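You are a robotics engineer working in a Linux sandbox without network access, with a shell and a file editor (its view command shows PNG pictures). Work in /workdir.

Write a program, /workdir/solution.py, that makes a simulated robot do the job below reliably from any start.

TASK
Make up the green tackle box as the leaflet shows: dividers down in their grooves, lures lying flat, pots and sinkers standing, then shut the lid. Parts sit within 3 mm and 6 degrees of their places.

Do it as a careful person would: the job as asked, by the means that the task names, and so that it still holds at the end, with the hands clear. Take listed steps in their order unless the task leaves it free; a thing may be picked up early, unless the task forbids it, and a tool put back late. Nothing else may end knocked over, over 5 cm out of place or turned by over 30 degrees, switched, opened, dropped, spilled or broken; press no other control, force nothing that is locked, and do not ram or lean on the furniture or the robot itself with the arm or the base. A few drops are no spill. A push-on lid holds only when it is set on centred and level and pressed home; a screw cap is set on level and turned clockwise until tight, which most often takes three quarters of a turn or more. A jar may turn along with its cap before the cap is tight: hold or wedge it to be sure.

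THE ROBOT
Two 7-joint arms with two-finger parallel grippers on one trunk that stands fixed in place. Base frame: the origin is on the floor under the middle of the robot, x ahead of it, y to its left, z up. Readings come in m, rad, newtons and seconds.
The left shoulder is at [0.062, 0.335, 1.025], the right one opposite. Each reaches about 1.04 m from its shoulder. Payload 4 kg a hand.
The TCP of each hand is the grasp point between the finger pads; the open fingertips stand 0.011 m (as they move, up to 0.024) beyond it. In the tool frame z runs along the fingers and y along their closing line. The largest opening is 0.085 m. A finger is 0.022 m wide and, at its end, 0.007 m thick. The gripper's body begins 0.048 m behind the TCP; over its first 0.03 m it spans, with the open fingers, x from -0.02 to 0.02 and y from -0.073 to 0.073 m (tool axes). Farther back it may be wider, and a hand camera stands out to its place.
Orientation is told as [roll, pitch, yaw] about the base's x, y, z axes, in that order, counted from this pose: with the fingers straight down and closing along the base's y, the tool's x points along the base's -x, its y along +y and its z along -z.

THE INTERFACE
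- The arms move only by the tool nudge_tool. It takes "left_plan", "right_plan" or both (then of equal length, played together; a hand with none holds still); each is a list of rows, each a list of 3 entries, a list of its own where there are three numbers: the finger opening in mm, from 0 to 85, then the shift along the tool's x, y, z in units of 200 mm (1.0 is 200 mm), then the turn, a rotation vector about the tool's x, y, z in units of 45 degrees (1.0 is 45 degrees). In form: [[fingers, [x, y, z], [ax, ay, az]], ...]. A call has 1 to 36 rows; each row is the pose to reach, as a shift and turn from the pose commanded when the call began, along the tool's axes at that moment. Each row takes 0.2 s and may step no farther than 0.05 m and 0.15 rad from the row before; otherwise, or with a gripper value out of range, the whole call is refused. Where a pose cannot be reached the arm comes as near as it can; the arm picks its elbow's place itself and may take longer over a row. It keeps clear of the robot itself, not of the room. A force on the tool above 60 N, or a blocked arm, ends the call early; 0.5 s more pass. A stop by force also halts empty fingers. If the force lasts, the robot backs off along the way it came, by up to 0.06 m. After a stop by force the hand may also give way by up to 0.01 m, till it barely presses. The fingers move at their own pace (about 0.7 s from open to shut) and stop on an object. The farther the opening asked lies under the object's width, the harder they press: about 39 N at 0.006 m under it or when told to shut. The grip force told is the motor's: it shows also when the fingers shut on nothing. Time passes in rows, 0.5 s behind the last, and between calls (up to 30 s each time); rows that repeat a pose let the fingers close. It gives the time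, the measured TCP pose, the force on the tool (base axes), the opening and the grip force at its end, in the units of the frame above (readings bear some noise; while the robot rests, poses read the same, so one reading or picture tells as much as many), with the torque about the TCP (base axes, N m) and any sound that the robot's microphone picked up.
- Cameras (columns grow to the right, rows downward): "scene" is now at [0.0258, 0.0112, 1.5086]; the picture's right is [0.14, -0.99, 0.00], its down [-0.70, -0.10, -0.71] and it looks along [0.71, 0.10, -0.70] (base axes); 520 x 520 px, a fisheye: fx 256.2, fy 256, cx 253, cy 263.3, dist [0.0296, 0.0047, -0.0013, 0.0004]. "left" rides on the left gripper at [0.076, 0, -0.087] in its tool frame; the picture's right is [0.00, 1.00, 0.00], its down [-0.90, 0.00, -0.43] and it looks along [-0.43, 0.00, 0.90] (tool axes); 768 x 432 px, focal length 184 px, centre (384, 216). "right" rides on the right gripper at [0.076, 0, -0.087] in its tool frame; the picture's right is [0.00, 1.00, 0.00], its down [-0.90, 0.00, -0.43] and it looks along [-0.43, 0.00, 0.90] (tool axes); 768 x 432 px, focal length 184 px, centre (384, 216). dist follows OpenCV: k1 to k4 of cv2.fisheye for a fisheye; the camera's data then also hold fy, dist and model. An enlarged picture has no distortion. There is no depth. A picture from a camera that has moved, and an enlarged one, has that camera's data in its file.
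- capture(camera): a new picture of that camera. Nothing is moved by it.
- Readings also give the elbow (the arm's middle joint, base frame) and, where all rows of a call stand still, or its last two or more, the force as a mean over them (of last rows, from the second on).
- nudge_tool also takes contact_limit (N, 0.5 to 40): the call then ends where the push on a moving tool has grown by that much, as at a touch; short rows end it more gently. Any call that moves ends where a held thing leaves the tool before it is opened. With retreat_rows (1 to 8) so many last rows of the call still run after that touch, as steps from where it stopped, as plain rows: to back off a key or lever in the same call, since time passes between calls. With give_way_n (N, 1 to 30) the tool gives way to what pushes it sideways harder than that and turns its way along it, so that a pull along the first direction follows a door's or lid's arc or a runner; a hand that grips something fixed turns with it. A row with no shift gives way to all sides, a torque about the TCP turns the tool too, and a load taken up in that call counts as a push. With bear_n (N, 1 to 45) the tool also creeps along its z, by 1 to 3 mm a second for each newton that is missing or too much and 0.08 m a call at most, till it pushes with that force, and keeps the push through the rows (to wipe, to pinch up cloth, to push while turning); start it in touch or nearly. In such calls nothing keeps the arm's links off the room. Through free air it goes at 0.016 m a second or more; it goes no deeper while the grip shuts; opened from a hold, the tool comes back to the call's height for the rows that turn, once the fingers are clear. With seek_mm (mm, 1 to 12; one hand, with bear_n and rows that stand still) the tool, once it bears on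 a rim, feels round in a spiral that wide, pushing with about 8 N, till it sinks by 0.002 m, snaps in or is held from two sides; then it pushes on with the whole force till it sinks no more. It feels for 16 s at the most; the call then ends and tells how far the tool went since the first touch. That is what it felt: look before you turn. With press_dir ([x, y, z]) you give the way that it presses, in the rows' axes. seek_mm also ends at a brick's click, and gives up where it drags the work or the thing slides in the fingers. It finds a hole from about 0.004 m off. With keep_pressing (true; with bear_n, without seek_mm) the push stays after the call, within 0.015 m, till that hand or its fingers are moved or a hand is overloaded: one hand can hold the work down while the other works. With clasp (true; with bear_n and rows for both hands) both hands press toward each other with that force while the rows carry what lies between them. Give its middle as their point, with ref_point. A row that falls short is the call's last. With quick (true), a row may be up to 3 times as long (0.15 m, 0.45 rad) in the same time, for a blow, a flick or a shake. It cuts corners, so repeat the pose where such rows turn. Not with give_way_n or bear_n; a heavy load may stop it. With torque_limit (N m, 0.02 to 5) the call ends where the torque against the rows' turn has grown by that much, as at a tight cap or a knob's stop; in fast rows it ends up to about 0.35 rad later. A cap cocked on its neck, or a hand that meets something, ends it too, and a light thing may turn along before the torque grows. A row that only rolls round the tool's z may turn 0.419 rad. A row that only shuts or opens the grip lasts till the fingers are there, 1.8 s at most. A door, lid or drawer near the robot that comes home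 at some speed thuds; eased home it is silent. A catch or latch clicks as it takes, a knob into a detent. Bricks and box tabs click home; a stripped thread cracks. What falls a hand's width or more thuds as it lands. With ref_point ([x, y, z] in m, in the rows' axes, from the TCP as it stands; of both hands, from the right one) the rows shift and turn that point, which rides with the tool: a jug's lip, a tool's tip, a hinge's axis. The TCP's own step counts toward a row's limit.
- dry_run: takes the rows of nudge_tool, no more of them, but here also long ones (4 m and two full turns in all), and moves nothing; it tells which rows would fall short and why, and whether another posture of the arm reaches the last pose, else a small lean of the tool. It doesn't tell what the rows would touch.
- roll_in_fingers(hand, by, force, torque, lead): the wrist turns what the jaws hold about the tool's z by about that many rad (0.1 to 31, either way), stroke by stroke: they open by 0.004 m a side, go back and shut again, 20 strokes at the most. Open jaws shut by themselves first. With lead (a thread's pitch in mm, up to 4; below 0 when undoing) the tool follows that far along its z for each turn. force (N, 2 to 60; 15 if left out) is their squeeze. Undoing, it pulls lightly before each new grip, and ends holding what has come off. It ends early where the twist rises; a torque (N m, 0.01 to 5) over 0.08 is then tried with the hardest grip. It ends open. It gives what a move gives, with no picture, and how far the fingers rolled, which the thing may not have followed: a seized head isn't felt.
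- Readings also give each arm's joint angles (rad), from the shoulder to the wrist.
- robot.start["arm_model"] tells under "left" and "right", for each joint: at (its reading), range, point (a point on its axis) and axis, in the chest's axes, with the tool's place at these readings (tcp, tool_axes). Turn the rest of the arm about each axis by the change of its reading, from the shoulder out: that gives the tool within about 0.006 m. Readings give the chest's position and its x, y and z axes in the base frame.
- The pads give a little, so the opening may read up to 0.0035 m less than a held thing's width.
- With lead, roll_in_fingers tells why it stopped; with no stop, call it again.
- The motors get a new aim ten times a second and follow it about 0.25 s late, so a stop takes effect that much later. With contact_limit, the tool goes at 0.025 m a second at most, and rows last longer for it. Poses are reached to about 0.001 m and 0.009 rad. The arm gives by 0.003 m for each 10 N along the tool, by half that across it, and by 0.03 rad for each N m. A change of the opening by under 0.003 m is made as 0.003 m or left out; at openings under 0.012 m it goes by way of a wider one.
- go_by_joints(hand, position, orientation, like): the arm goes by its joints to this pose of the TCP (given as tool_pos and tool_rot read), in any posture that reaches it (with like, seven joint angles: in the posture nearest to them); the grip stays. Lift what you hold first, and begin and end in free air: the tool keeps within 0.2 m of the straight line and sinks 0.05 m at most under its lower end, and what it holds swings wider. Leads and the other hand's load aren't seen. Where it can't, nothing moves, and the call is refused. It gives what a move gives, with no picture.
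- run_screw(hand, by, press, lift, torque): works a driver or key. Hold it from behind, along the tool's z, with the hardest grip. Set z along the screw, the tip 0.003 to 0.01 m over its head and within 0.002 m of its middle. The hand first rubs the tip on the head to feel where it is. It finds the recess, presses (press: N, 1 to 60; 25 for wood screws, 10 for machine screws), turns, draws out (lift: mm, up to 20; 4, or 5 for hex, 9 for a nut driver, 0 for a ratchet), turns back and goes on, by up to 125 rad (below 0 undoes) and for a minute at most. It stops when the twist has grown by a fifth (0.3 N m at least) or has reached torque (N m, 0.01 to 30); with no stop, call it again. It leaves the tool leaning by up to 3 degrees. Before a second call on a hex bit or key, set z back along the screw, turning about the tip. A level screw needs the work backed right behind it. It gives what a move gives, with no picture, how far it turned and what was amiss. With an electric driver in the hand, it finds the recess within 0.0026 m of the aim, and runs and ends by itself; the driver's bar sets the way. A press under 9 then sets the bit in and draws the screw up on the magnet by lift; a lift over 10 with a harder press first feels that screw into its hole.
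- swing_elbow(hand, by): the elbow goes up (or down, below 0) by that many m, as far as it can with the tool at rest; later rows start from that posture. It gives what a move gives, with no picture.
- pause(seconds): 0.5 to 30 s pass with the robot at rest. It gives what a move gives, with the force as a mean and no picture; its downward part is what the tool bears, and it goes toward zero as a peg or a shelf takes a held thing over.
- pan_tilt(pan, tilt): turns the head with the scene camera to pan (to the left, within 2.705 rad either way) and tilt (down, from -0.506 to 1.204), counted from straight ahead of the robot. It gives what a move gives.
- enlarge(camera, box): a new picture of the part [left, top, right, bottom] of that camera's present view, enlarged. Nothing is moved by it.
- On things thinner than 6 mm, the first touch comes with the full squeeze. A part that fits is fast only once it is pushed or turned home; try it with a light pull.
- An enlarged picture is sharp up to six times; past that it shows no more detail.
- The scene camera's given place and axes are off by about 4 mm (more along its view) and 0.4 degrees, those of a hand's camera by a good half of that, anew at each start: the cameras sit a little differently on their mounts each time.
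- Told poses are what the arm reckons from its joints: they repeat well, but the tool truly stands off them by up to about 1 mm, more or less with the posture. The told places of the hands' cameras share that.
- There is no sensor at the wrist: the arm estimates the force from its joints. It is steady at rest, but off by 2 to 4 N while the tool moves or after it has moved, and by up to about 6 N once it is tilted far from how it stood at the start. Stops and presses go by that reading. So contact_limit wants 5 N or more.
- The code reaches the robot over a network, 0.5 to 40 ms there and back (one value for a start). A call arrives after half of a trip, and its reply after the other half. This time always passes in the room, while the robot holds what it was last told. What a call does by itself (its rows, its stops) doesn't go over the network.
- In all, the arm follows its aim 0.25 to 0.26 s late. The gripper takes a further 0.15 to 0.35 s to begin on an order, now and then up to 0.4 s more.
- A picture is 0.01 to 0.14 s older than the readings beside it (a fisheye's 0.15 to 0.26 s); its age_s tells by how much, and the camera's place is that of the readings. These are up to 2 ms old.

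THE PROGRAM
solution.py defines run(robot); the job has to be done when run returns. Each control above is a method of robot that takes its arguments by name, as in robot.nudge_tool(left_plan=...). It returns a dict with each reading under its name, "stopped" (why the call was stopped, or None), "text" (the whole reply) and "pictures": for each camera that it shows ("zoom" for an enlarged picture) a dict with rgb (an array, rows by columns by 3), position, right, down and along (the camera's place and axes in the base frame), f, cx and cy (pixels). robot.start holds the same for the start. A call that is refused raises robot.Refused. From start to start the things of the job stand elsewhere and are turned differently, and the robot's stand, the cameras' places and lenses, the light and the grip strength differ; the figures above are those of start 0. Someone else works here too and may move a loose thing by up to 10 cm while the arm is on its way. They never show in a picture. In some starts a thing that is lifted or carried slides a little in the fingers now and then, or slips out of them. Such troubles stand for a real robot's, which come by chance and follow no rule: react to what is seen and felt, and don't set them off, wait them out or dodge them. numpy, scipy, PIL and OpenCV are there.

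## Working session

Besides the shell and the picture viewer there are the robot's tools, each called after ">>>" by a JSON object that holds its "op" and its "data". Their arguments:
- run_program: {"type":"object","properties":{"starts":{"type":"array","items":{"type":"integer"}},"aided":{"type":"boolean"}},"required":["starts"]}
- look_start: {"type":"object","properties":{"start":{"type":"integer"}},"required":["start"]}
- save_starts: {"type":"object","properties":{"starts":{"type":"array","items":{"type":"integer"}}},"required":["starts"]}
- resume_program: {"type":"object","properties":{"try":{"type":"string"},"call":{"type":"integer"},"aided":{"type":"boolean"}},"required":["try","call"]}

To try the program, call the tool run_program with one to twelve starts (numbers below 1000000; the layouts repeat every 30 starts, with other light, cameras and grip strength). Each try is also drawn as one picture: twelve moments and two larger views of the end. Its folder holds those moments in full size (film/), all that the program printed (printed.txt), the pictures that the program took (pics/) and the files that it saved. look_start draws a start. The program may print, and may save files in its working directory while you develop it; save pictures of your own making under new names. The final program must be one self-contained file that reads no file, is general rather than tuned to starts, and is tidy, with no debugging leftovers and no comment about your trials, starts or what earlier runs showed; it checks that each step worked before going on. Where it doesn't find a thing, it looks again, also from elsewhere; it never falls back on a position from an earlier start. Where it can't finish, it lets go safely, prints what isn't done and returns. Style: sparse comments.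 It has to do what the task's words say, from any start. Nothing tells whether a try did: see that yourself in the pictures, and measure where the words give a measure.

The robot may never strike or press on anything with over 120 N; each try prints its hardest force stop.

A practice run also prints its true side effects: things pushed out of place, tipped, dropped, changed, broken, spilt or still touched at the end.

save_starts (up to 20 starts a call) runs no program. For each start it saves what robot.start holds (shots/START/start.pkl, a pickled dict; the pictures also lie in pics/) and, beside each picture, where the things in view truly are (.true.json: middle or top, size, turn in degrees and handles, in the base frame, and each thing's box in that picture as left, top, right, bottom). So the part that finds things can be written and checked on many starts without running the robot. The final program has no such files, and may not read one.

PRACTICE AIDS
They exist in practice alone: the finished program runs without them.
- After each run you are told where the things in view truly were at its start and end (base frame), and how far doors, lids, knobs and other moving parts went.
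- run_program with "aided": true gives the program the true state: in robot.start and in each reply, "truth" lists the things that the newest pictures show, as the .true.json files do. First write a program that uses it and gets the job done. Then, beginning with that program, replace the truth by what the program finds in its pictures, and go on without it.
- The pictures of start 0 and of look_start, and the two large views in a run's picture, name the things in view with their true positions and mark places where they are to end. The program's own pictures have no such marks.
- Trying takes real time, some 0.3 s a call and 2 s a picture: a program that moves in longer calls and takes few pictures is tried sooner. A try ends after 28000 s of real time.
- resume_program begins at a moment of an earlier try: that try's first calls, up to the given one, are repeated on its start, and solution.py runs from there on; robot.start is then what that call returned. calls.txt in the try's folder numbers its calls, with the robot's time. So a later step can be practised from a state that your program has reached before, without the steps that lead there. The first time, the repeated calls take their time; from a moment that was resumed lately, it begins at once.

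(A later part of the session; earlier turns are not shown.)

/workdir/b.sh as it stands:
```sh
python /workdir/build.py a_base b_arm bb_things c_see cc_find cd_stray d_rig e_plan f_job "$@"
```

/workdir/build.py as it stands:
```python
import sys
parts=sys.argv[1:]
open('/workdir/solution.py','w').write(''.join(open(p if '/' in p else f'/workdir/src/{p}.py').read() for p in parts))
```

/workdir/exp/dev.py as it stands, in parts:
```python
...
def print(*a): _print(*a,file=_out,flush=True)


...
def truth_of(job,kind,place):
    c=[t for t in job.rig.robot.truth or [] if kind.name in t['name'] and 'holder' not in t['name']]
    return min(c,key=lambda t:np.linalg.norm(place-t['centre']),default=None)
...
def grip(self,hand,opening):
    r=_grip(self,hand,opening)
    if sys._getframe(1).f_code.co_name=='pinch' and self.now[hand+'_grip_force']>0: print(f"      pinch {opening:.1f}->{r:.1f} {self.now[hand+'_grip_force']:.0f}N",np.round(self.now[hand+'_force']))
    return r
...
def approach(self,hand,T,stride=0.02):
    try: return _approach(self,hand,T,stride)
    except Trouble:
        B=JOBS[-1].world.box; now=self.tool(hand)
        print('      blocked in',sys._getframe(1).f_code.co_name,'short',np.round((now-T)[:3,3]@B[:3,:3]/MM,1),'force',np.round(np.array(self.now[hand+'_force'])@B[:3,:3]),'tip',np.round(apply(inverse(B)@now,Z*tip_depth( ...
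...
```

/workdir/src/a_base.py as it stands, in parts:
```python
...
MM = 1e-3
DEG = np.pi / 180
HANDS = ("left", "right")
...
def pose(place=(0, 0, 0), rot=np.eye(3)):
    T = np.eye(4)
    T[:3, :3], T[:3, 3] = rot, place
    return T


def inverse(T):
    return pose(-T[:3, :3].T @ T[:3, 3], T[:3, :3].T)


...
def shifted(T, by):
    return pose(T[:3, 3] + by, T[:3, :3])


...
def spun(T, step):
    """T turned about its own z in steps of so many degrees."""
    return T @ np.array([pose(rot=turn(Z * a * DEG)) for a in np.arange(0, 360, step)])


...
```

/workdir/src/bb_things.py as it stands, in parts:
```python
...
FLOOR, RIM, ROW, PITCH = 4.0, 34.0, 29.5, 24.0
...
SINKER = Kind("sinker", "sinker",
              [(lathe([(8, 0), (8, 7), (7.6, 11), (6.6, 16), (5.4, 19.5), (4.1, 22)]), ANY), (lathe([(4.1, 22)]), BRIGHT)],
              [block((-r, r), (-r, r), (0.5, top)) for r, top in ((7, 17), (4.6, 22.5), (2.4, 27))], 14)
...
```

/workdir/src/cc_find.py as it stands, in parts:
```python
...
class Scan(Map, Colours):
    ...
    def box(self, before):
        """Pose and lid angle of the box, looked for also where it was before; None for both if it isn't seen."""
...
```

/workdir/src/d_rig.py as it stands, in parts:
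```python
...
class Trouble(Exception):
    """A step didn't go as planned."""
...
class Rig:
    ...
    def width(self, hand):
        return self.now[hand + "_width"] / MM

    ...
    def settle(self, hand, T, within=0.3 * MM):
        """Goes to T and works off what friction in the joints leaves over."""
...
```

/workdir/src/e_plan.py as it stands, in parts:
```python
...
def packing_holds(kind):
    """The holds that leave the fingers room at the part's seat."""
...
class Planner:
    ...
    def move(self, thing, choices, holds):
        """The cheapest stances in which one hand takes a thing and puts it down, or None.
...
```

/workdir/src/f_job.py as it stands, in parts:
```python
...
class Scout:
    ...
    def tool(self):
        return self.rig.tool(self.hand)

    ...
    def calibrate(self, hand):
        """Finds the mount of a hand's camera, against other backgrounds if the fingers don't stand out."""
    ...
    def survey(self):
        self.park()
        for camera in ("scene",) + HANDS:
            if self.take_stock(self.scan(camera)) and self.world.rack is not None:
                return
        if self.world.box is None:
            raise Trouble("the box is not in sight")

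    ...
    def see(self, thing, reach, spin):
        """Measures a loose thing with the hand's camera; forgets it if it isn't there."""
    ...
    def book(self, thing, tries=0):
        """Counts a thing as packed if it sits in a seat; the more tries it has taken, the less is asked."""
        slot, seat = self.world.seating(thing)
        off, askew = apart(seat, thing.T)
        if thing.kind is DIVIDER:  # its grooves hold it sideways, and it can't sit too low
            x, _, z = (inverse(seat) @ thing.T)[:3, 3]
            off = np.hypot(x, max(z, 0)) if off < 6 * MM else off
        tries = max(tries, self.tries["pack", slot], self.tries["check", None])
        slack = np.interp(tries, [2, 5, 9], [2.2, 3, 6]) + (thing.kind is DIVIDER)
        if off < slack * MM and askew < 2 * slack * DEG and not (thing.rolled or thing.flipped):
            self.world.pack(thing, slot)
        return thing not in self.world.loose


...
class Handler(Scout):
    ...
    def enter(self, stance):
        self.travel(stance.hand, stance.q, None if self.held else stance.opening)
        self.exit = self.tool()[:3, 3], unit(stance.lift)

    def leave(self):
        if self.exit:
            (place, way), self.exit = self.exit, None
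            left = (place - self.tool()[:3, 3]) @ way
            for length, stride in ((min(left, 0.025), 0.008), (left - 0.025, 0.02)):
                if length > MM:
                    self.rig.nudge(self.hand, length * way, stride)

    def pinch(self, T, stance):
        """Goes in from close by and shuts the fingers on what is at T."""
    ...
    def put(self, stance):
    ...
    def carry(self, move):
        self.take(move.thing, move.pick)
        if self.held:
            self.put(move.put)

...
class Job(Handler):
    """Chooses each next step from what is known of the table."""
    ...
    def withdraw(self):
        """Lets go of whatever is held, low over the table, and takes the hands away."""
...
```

>>> {"op": "run_program", "data": {"starts": [237,242,215,212], "aided": true}}

```text
start 237: the program ran to its end; ended at 267 s after 267 calls; force stops 0; side effects: none; picture: runs/066_start237/film.png
truly, at the start (base frame, m): green tackle box middle [0.539, 0.079, 0.757], turned 90.0 degrees; box divider middle [0.474, 0.428, 0.761], turned -95.0 degrees; box divider middle [0.47, 0.394, 0.761], turned -95.0 degrees; box divider middle [0.467, 0.36, 0.761], turned -95.0 degrees; box divider middle [0.464, 0.326, 0.761], turned -95.0 degrees; box divider middle [0.461, 0.293, 0.761], turned -95.0 degrees; box divider middle [0.457, 0.259, 0.761], turned -95.0 degrees; green minnow lure middle [0.642, 0.335, 0.748], turned 76.0 degrees; white popper lure middle [0.673, 0.125, 0.748], turned -165.0 degrees; orange crank lure middle [0.678, 0.218, 0.748], turned -42.0 degrees; yellow shot pot middle [0.559, -0.211, 0.753], turned -140.0 degrees; blue swivel pot middle [0.419, 0.113, 0.753], turned -109.0 degrees; red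 bead pot middle [0.681, -0.167, 0.753], turned 123.0 degrees; bell sinker middle [0.519, -0.15, 0.753], turned 143.0 degrees; bell sinker middle [0.62, -0.231, 0.753], turned -11.0 degrees; bell sinker middle [0.628, -0.384, 0.753], turned 131.0 degrees
truly, at the end (base frame, m): green tackle box middle [0.539, 0.079, 0.757], turned 90.0 degrees; box divider middle [0.474, 0.428, 0.761], turned -95.0 degrees; box divider middle [0.47, 0.394, 0.761], turned -95.0 degrees; box divider middle [0.467, 0.36, 0.761], turned -95.0 degrees; box divider middle [0.464, 0.326, 0.761], turned -95.0 degrees; box divider middle [0.461, 0.293, 0.761], turned -95.0 degrees; box divider middle [0.457, 0.259, 0.761], turned -95.0 degrees; green minnow lure middle [0.642, 0.335, 0.748], turned 76.0 degrees; white popper lure middle [0.673, 0.125, 0.748], turned -165.0 degrees; orange crank lure middle [0.678, 0.218, 0.748], turned -42.0 degrees; yellow shot pot middle [0.559, -0.211, 0.753], turned -140.0 degrees; blue swivel pot middle [0.419, 0.113, 0.753], turned -109.0 degrees; red bead pot middle [0.681, -0.167, 0.753], turned 123.0 degrees; bell sinker middle [0.492, -0.173, 0.747], turned 131.0 degrees; bell sinker middle [0.588, -0.217, 0.747], turned 85.0 degrees; bell sinker middle [0.616, -0.377, 0.753], turned -172.0 degrees

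start 242: the program ran to its end; ended at 143 s after 114 calls; force stops 0; side effects: none; picture: runs/066_start242/film.png
truly, at the start (base frame, m): green tackle box middle [0.656, 0.034, 0.757], turned 32.0 degrees; box divider middle [0.463, 0.284, 0.761], turned -88.0 degrees; box divider middle [0.464, 0.25, 0.761], turned -88.0 degrees; box divider middle [0.465, 0.216, 0.761], turned -88.0 degrees; box divider middle [0.466, 0.182, 0.761], turned -88.0 degrees; box divider middle [0.468, 0.148, 0.761], turned -88.0 degrees; box divider middle [0.469, 0.114, 0.761], turned -88.0 degrees; green minnow lure middle [0.581, 0.288, 0.748], turned -71.0 degrees; white popper lure middle [0.668, 0.397, 0.748], turned -79.0 degrees; orange crank lure middle [0.514, 0.378, 0.748], turned 11.0 degrees; yellow shot pot middle [0.729, -0.177, 0.753], turned -101.0 degrees; blue swivel pot middle [0.599, -0.145, 0.753], turned -121.0 degrees; red bead pot middle [0.738, -0.372, 0.753], turned 35.0 degrees; bell sinker middle [0.536, -0.194, 0.753], turned -71.0 degrees; bell sinker middle [0.492, -0.187, 0.753], turned -102.0 degrees; bell sinker middle [0.765, -0.326, 0.753], turned 90.0 degrees
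truly, at the end (base frame, m): green tackle box middle [0.656, 0.034, 0.757], turned 32.0 degrees; box divider middle [0.463, 0.284, 0.761], turned -88.0 degrees; box divider middle [0.464, 0.25, 0.761], turned -88.0 degrees; box divider middle [0.465, 0.216, 0.761], turned -88.0 degrees; box divider middle [0.466, 0.182, 0.761], turned -88.0 degrees; box divider middle [0.468, 0.148, 0.761], turned -88.0 degrees; box divider middle [0.469, 0.114, 0.761], turned -88.0 degrees; green minnow lure middle [0.581, 0.288, 0.748], turned -71.0 degrees; white popper lure middle [0.668, 0.397, 0.748], turned -79.0 degrees; orange crank lure middle [0.514, 0.378, 0.748], turned 11.0 degrees; yellow shot pot middle [0.729, -0.177, 0.753], turned -101.0 degrees; blue swivel pot middle [0.599, -0.145, 0.753], turned -121.0 degrees; red bead pot middle [0.738, -0.372, 0.753], turned 35.0 degrees; bell sinker middle [0.536, -0.194, 0.753], turned -71.0 degrees; bell sinker middle [0.528, -0.176, 0.747], turned -48.0 degrees; bell sinker middle [0.749, -0.309, 0.753], turned 75.0 degrees

start 215: the program ran to its end; ended at 152 s after 131 calls; force stops 0; side effects: none; picture: runs/066_start215/film.png
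truly, at the start (base frame, m): green tackle box middle [0.507, 0.006, 0.757], turned -7.0 degrees; box divider middle [0.38, 0.426, 0.761], turned -71.0 degrees; box divider middle [0.391, 0.394, 0.761], turned -71.0 degrees; box divider middle [0.402, 0.361, 0.761], turned -71.0 degrees; box divider middle [0.413, 0.329, 0.761], turned -71.0 degrees; box divider middle [0.424, 0.297, 0.761], turned -71.0 degrees; box divider middle [0.435, 0.265, 0.761], turned -71.0 degrees; green minnow lure middle [0.6, 0.218, 0.748], turned 173.0 degrees; white popper lure middle [0.633, 0.329, 0.748], turned -37.0 degrees; orange crank lure middle [0.544, 0.261, 0.748], turned 2.0 degrees; yellow shot pot middle [0.352, -0.223, 0.753], turned 70.0 degrees; blue swivel pot middle [0.447, -0.24, 0.753], turned -115.0 degrees; red bead pot middle [0.458, -0.158, 0.753], turned -8.0 degrees; bell sinker middle [0.465, -0.113, 0.753], turned 170.0 degrees; bell sinker middle [0.435, -0.322, 0.753], turned -124.0 degrees; bell sinker middle [0.359, -0.15, 0.753], turned 1.0 degrees
truly, at the end (base frame, m): green tackle box middle [0.507, 0.006, 0.757], turned -7.0 degrees; box divider middle [0.38, 0.426, 0.761], turned -71.0 degrees; box divider middle [0.391, 0.394, 0.761], turned -71.0 degrees; box divider middle [0.402, 0.361, 0.761], turned -71.0 degrees; box divider middle [0.413, 0.329, 0.761], turned -71.0 degrees; box divider middle [0.424, 0.297, 0.761], turned -71.0 degrees; box divider middle [0.435, 0.265, 0.761], turned -71.0 degrees; green minnow lure middle [0.6, 0.218, 0.748], turned 173.0 degrees; white popper lure middle [0.633, 0.329, 0.748], turned -37.0 degrees; orange crank lure middle [0.544, 0.261, 0.748], turned 2.0 degrees; yellow shot pot middle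 [0.352, -0.223, 0.753], turned 70.0 degrees; blue swivel pot middle [0.447, -0.24, 0.753], turned -115.0 degrees; red bead pot middle [0.458, -0.158, 0.753], turned -8.0 degrees; bell sinker middle [0.48, -0.143, 0.747], turned -123.0 degrees; bell sinker middle [0.441, -0.285, 0.747], turned 131.0 degrees; bell sinker middle [0.361, -0.117, 0.747], turned -1.0 degrees

start 212: the program ran to its end; ended at 292 s after 296 calls; force stops 0; side effects: none; picture: runs/066_start212/film.png
truly, at the start (base frame, m): green tackle box middle [0.656, 0.035, 0.757], turned 32.0 degrees; box divider middle [0.463, 0.284, 0.761], turned -88.0 degrees; box divider middle [0.464, 0.25, 0.761], turned -88.0 degrees; box divider middle [0.465, 0.216, 0.761], turned -88.0 degrees; box divider middle [0.466, 0.182, 0.761], turned -88.0 degrees; box divider middle [0.468, 0.148, 0.761], turned -88.0 degrees; box divider middle [0.469, 0.114, 0.761], turned -88.0 degrees; green minnow lure middle [0.581, 0.288, 0.748], turned -71.0 degrees; white popper lure middle [0.668, 0.398, 0.748], turned -78.0 degrees; orange crank lure middle [0.514, 0.379, 0.748], turned 11.0 degrees; yellow shot pot middle [0.729, -0.177, 0.753], turned -101.0 degrees; blue swivel pot middle [0.599, -0.144, 0.753], turned -121.0 degrees; red bead pot middle [0.738, -0.372, 0.753], turned 35.0 degrees; bell sinker middle [0.537, -0.193, 0.753], turned -71.0 degrees; bell sinker middle [0.492, -0.187, 0.753], turned -102.0 degrees; bell sinker middle [0.765, -0.326, 0.753], turned 90.0 degrees
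truly, at the end (base frame, m): green tackle box middle [0.656, 0.035, 0.757], turned 32.0 degrees; box divider middle [0.463, 0.284, 0.761], turned -88.0 degrees; box divider middle [0.464, 0.25, 0.761], turned -88.0 degrees; box divider middle [0.465, 0.216, 0.761], turned -88.0 degrees; box divider middle [0.466, 0.182, 0.761], turned -88.0 degrees; box divider middle [0.468, 0.148, 0.761], turned -88.0 degrees; box divider middle [0.469, 0.114, 0.761], turned -88.0 degrees; green minnow lure middle [0.581, 0.288, 0.748], turned -71.0 degrees; white popper lure middle [0.668, 0.398, 0.748], turned -78.0 degrees; orange crank lure middle [0.514, 0.379, 0.748], turned 11.0 degrees; yellow shot pot middle [0.729, -0.177, 0.753], turned -101.0 degrees; blue swivel pot middle [0.578, -0.211, 0.753], turned -120.0 degrees; red bead pot middle [0.738, -0.372, 0.753], turned 35.0 degrees; bell sinker middle [0.576, -0.187, 0.747], turned -62.0 degrees; bell sinker middle [0.498, -0.161, 0.747], turned 16.0 degrees; bell sinker middle [0.747, -0.331, 0.747], turned 158.0 degrees
```

```bash
cd /workdir && for f in runs/066*/log.txt; do echo $f; grep -E "REL|trouble|Trace|Error" $f | cut -c1-100; done
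```

```text
runs/066_start212/log.txt
REL A -6.46 -7.23 [20.4] 0
REL B 1.02 3.76 [17.0, 20.0] 0
trouble the sinker isn't where it was
REL D -0.59 2.83 [15.5, 18.5, 21.5] 0
REL E -0.23 3.01 [18.5, 21.1] 0
trouble the sinker isn't where it was
REL B 5.96 4.68 [17.0, 20.4] 0
REL C 1.23 -1.73 [15.2, 20.0] 0
REL D -1.08 2.6 [15.2, 18.5, 21.1] 0
REL E 3.63 -3.04 [18.1, 21.1] 0
REL A 5.4 1.78 [20.4] 0
REL B -1.41 -5.11 [17.0, 20.4] 0
REL C 3.85 -2.58 [14.4, 20.4] 0
REL D 2.1 2.17 [14.8, 18.1, 20.7] 0
trouble the sinker isn't where it was
runs/066_start215/log.txt
REL A -1.46 -3.16 [19.9] 0
REL B -2.28 -3.81 [17.5, 20.7] 0
trouble the sinker isn't where it was
trouble the sinker isn't where it was
REL E 0.14 -2.26 [17.9, 21.1] 0
trouble the sinker isn't where it was
runs/066_start237/log.txt
trouble the sinker isn't where it was
REL B 3.11 -1.82 [16.7, 20.1] 0
REL C 1.82 -2.27 [14.3, 20.5] 0
REL D 1.48 2.08 [15.2, 18.0, 21.1] 0
REL E 2.81 -4.33 [18.0, 21.1] 0
REL A 0.97 -3.08 [20.1] 0
REL B 1.57 -3.94 [16.7, 20.1] 0
REL C 4.61 -3.09 [15.2, 20.1] 0
REL D -3.93 3.73 [15.2, 18.0, 21.1] 0
REL E -6.16 1.48 [18.0, 20.8] 0
REL A 6.36 3.33 [20.1] 0
trouble stopped in row 3 (right hand): the held thing left the tool; the commanded pose is now the m
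REL B 1.73 -2.85 [17.0, 20.5] 0
REL C 1.15 1.66 [14.9, 20.1] 0
trouble the sinker isn't where it was
runs/066_start242/log.txt
trouble the sinker isn't where it was
trouble something is in the fingers' way
REL B 3.25 3.7 [16.8, 20.0] 0
REL C 5.11 2.78 [15.2, 20.0] 0
trouble the sinker isn't where it was
```

```bash
cd /workdir && cat > exp/x.py <<'E'
def main(robot):
    job=Job(robot); rig=job.rig; w=job.world
    for h in HANDS: job.calibrate(h)
    job.survey()
    hold=packing_holds(SINKER)[0]
    V={'A':[20.3],'B':[17.3,20.3],'C':[14.8,20.3],'D':[15.3,18.3,21.3],'E':[24]}
    n=0
    for th,x in zip([t for t in w.loose if t.kind is SINKER],(-12,60,-84)):
      try:
        seat=w.box@pose(np.array([x,-ROW,FLOOR])*MM)
        m=job.planner.move(th,[spun(seat,180)],[hold])
        if not m: continue
        job.book=lambda *a: None
        job.carry(m); th=w.loose[-1]; st=m.put._replace(opening=25); h=st.hand; job.enter(st); rig.grip(h,25)
        seat=w.box@pose(np.array([x,-ROW,FLOOR])*MM,(inverse(w.box)@st.T)[:3,:3])
        while n<70:
            th.T=pose(th.T[:3,3],seat[:3,:3])
            rig.approach(h,shifted(th.T@hold.tool,0.02*Z)); job.see(th,3*MM,1*DEG); th.T=pose(th.T[:3,3],seat[:3,:3])
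            job.pinch(th.T,st); held=inverse(job.tool())@th.T; held[1,3]=inverse(hold.tool)[1,3]
            goal=shifted(seat,0.0143*Z)@inverse(held); rig.approach(h,shifted(goal,0.004*Z),0.008); rig.approach(h,goal); rig.settle(h,goal,.5*MM)
            if rig.width(h)<14: raise Trouble('slip')
            at=job.tool(); exp=(at@held)[:3,3]; key='ABCDE'[n%5]; n+=1; ws=[]
            for o in V[key]: ws.append(round(rig.grip(h,o),1))
            rig.grip(h,st.opening); rig.approach(h,shifted(at,0.006*Z)); job.see(th,7*MM,3*DEG)
            d=(th.T[:3,3]-exp)/MM; ty=at[:3,1]; tx=np.cross(ty,Z)
            print('REL',key,round(d@tx,2),round(d@ty,2),ws,truth_of(job,SINKER,th.place)['tilt'])
        break
      except Trouble as e:
        print('trouble',e); job.held=None; job.leave()
    job.withdraw()
E
sh b.sh exp/dev.py exp/x.py
```

```text
(no output)
```

>>> {"op": "run_program", "data": {"starts": [237,222,215,223], "aided": true}}

```text
start 237: the program ran to its end; ended at 159 s after 122 calls; force stops 0; side effects: none; picture: runs/067_start237/film.png
truly, at the start (base frame, m): green tackle box middle [0.539, 0.079, 0.757], turned 90.0 degrees; box divider middle [0.474, 0.428, 0.761], turned -95.0 degrees; box divider middle [0.47, 0.394, 0.761], turned -95.0 degrees; box divider middle [0.467, 0.36, 0.761], turned -95.0 degrees; box divider middle [0.464, 0.326, 0.761], turned -95.0 degrees; box divider middle [0.461, 0.293, 0.761], turned -95.0 degrees; box divider middle [0.457, 0.259, 0.761], turned -95.0 degrees; green minnow lure middle [0.642, 0.335, 0.748], turned 76.0 degrees; white popper lure middle [0.673, 0.125, 0.748], turned -165.0 degrees; orange crank lure middle [0.678, 0.218, 0.748], turned -42.0 degrees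; yellow shot pot middle [0.559, -0.211, 0.753], turned -140.0 degrees; blue swivel pot middle [0.419, 0.113, 0.753], turned -109.0 degrees; red bead pot middle [0.681, -0.167, 0.753], turned 123.0 degrees; bell sinker middle [0.519, -0.15, 0.753], turned 143.0 degrees; bell sinker middle [0.62, -0.231, 0.753], turned -11.0 degrees; bell sinker middle [0.628, -0.384, 0.753], turned 131.0 degrees
truly, at the end (base frame, m): green tackle box middle [0.539, 0.079, 0.757], turned 90.0 degrees; box divider middle [0.474, 0.428, 0.761], turned -95.0 degrees; box divider middle [0.47, 0.394, 0.761], turned -95.0 degrees; box divider middle [0.467, 0.36, 0.761], turned -95.0 degrees; box divider middle [0.464, 0.326, 0.761], turned -95.0 degrees; box divider middle [0.461, 0.293, 0.761], turned -95.0 degrees; box divider middle [0.457, 0.259, 0.761], turned -95.0 degrees; green minnow lure middle [0.642, 0.335, 0.748], turned 76.0 degrees; white popper lure middle [0.673, 0.125, 0.748], turned -165.0 degrees; orange crank lure middle [0.678, 0.218, 0.748], turned -42.0 degrees; yellow shot pot middle [0.559, -0.211, 0.753], turned -140.0 degrees; blue swivel pot middle [0.419, 0.113, 0.753], turned -109.0 degrees; red bead pot middle [0.681, -0.167, 0.753], turned 123.0 degrees; bell sinker middle [0.582, 0.046, 0.751], turned -147.0 degrees; bell sinker middle [0.569, -0.006, 0.757], turned -29.0 degrees; bell sinker middle [0.572, 0.139, 0.757], turned -159.0 degrees

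start 222: the program ran to its end; ended at 191 s after 144 calls; force stops 0; side effects: none; picture: runs/067_start222/film.png
truly, at the start (base frame, m): green tackle box middle [0.54, 0.03, 0.757], turned 179.0 degrees; box divider middle [0.512, 0.385, 0.761], turned -96.0 degrees; box divider middle [0.509, 0.351, 0.761], turned -96.0 degrees; box divider middle [0.505, 0.317, 0.761], turned -96.0 degrees; box divider middle [0.501, 0.283, 0.761], turned -96.0 degrees; box divider middle [0.497, 0.25, 0.761], turned -96.0 degrees; box divider middle [0.493, 0.216, 0.761], turned -96.0 degrees; green minnow lure middle [0.706, 0.242, 0.748], turned 138.0 degrees; white popper lure middle [0.603, 0.371, 0.748], turned 130.0 degrees; orange crank lure middle [0.626, 0.268, 0.748], turned -168.0 degrees; yellow shot pot middle [0.711, 0.114, 0.753], turned 154.0 degrees; blue swivel pot middle [0.501, -0.24, 0.753], turned -140.0 degrees; red bead pot middle [0.712, -0.101, 0.753], turned -3.0 degrees; bell sinker middle [0.505, -0.141, 0.753], turned -26.0 degrees; bell sinker middle [0.61, -0.111, 0.753], turned -112.0 degrees; bell sinker middle [0.651, -0.323, 0.753], turned 154.0 degrees
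truly, at the end (base frame, m): green tackle box middle [0.539, 0.03, 0.757], turned 180.0 degrees; box divider middle [0.512, 0.385, 0.761], turned -96.0 degrees; box divider middle [0.509, 0.351, 0.761], turned -96.0 degrees; box divider middle [0.505, 0.317, 0.761], turned -96.0 degrees; box divider middle [0.501, 0.283, 0.761], turned -96.0 degrees; box divider middle [0.497, 0.25, 0.761], turned -96.0 degrees; box divider middle [0.493, 0.216, 0.761], turned -96.0 degrees; green minnow lure middle [0.706, 0.242, 0.748], turned 138.0 degrees; white popper lure middle [0.603, 0.371, 0.748], turned 130.0 degrees; orange crank lure middle [0.626, 0.268, 0.748], turned -168.0 degrees; yellow shot pot middle [0.711, 0.114, 0.753], turned 154.0 degrees; blue swivel pot middle [0.501, -0.24, 0.753], turned -140.0 degrees; red bead pot middle [0.712, -0.101, 0.753], turned -3.0 degrees; bell sinker middle [0.551, 0.06, 0.757], turned -127.0 degrees; bell sinker middle [0.558, -0.17, 0.747], turned 34.0 degrees; bell sinker middle [0.479, 0.06, 0.757], turned 144.0 degrees

start 215: the program ran to its end; ended at 205 s after 146 calls; force stops 0; side effects: none; picture: runs/067_start215/film.png
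truly, at the start (base frame, m): green tackle box middle [0.507, 0.006, 0.757], turned -7.0 degrees; box divider middle [0.38, 0.426, 0.761], turned -71.0 degrees; box divider middle [0.391, 0.394, 0.761], turned -71.0 degrees; box divider middle [0.402, 0.361, 0.761], turned -71.0 degrees; box divider middle [0.413, 0.329, 0.761], turned -71.0 degrees; box divider middle [0.424, 0.297, 0.761], turned -71.0 degrees; box divider middle [0.435, 0.265, 0.761], turned -71.0 degrees; green minnow lure middle [0.6, 0.218, 0.748], turned 173.0 degrees; white popper lure middle [0.633, 0.329, 0.748], turned -37.0 degrees; orange crank lure middle [0.544, 0.261, 0.748], turned 2.0 degrees; yellow shot pot middle [0.352, -0.223, 0.753], turned 70.0 degrees; blue swivel pot middle [0.447, -0.24, 0.753], turned -115.0 degrees; red bead pot middle [0.458, -0.158, 0.753], turned -8.0 degrees; bell sinker middle [0.465, -0.113, 0.753], turned 170.0 degrees; bell sinker middle [0.435, -0.322, 0.753], turned -124.0 degrees; bell sinker middle [0.359, -0.15, 0.753], turned 1.0 degrees
truly, at the end (base frame, m): green tackle box middle [0.506, 0.006, 0.757], turned -7.0 degrees; box divider middle [0.38, 0.426, 0.761], turned -71.0 degrees; box divider middle [0.391, 0.394, 0.761], turned -71.0 degrees; box divider middle [0.402, 0.361, 0.761], turned -71.0 degrees; box divider middle [0.413, 0.329, 0.761], turned -71.0 degrees; box divider middle [0.424, 0.297, 0.761], turned -71.0 degrees; box divider middle [0.435, 0.265, 0.761], turned -71.0 degrees; green minnow lure middle [0.6, 0.218, 0.748], turned 173.0 degrees; white popper lure middle [0.633, 0.329, 0.748], turned -37.0 degrees; orange crank lure middle [0.544, 0.261, 0.748], turned 2.0 degrees; yellow shot pot middle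 [0.352, -0.223, 0.753], turned 70.0 degrees; blue swivel pot middle [0.447, -0.24, 0.753], turned -115.0 degrees; red bead pot middle [0.458, -0.158, 0.753], turned -8.0 degrees; bell sinker middle [0.562, -0.03, 0.757], turned -110.0 degrees; bell sinker middle [0.493, -0.022, 0.757], turned -107.0 degrees; bell sinker middle [0.42, -0.013, 0.757], turned 47.0 degrees

start 223: the program ran to its end; ended at 181 s after 148 calls; force stops 0; side effects: none; picture: runs/067_start223/film.png
truly, at the start (base frame, m): green tackle box middle [0.519, 0.038, 0.757], turned -24.0 degrees; box divider middle [0.419, 0.411, 0.761], turned -83.0 degrees; box divider middle [0.423, 0.377, 0.761], turned -83.0 degrees; box divider middle [0.427, 0.344, 0.761], turned -83.0 degrees; box divider middle [0.431, 0.31, 0.761], turned -83.0 degrees; box divider middle [0.436, 0.276, 0.761], turned -83.0 degrees; box divider middle [0.44, 0.242, 0.761], turned -83.0 degrees; green minnow lure middle [0.698, 0.194, 0.748], turned -3.0 degrees; white popper lure middle [0.612, 0.26, 0.748], turned -179.0 degrees; orange crank lure middle [0.625, 0.422, 0.748], turned 44.0 degrees; yellow shot pot middle [0.688, -0.343, 0.753], turned -124.0 degrees; blue swivel pot middle [0.544, -0.213, 0.753], turned 47.0 degrees; red bead pot middle [0.67, -0.124, 0.753], turned 88.0 degrees; bell sinker middle [0.615, -0.098, 0.753], turned 24.0 degrees; bell sinker middle [0.775, -0.161, 0.753], turned 50.0 degrees; bell sinker middle [0.794, -0.036, 0.753], turned -109.0 degrees
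truly, at the end (base frame, m): green tackle box middle [0.518, 0.038, 0.757], turned -24.0 degrees; box divider middle [0.419, 0.411, 0.761], turned -83.0 degrees; box divider middle [0.423, 0.377, 0.761], turned -83.0 degrees; box divider middle [0.427, 0.344, 0.761], turned -83.0 degrees; box divider middle [0.431, 0.31, 0.761], turned -83.0 degrees; box divider middle [0.436, 0.276, 0.761], turned -83.0 degrees; box divider middle [0.44, 0.242, 0.761], turned -83.0 degrees; green minnow lure middle [0.698, 0.194, 0.748], turned -3.0 degrees; white popper lure middle [0.612, 0.26, 0.748], turned -179.0 degrees; orange crank lure middle [0.625, 0.422, 0.748], turned 44.0 degrees; yellow shot pot middle [0.688, -0.343, 0.753], turned -124.0 degrees; blue swivel pot middle [0.544, -0.213, 0.753], turned 47.0 degrees; red bead pot middle [0.67, -0.124, 0.753], turned 88.0 degrees; bell sinker middle [0.494, 0.016, 0.757], turned -66.0 degrees; bell sinker middle [0.429, 0.045, 0.757], turned -104.0 degrees; bell sinker middle [0.56, -0.013, 0.757], turned -114.0 degrees
```

```bash
cd /workdir && cat > t114.py <<'E'
import glob,sys,numpy as np
R={}
for f in sorted(glob.glob(f'runs/{sys.argv[1]}*/log.txt')):
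    for l in open(f):
        if l.startswith('REL'): p=l.split(); R.setdefault(p[1],[]).append((float(p[2]),float(p[3])))
        elif 'trouble' in l or 'Error' in l: print(f,l[:120].strip())
for k,v in sorted(R.items()):
    v=np.array(v); print(k,len(v),v.mean(0).round(2),v.std(0).round(2),np.sort(np.abs(v[:,1]))[-6:])
E
python t114.py 067
```

```text
runs/067_start215/log.txt trouble something is in the fingers' way
runs/067_start215/log.txt trouble something is in the fingers' way
runs/067_start215/log.txt trouble something is in the fingers' way
runs/067_start222/log.txt trouble something is in the fingers' way
runs/067_start222/log.txt trouble something is in the fingers' way
runs/067_start222/log.txt trouble stopped in row 3 (right hand): the held thing left the tool; the commanded pose is now the measured one
runs/067_start223/log.txt trouble something is in the fingers' way
runs/067_start223/log.txt trouble something is in the fingers' way
runs/067_start223/log.txt trouble something is in the fingers' way
runs/067_start237/log.txt trouble the sinker isn't where it was
runs/067_start237/log.txt trouble stopped in row 2 (right hand): the held thing left the tool; the commanded pose is now the measured one
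runs/067_start237/log.txt trouble something is in the fingers' way
```

```bash
cd /workdir && sed -i 's/np.interp(tries, \[2, 5, 9\], \[2.2, 3, 6\])/np.interp(tries, [2, 5, 9], [2.2, 2.8, 6])/' src/f_job.py
sh b.sh exp/dev.py
```

```text
(no output)
```

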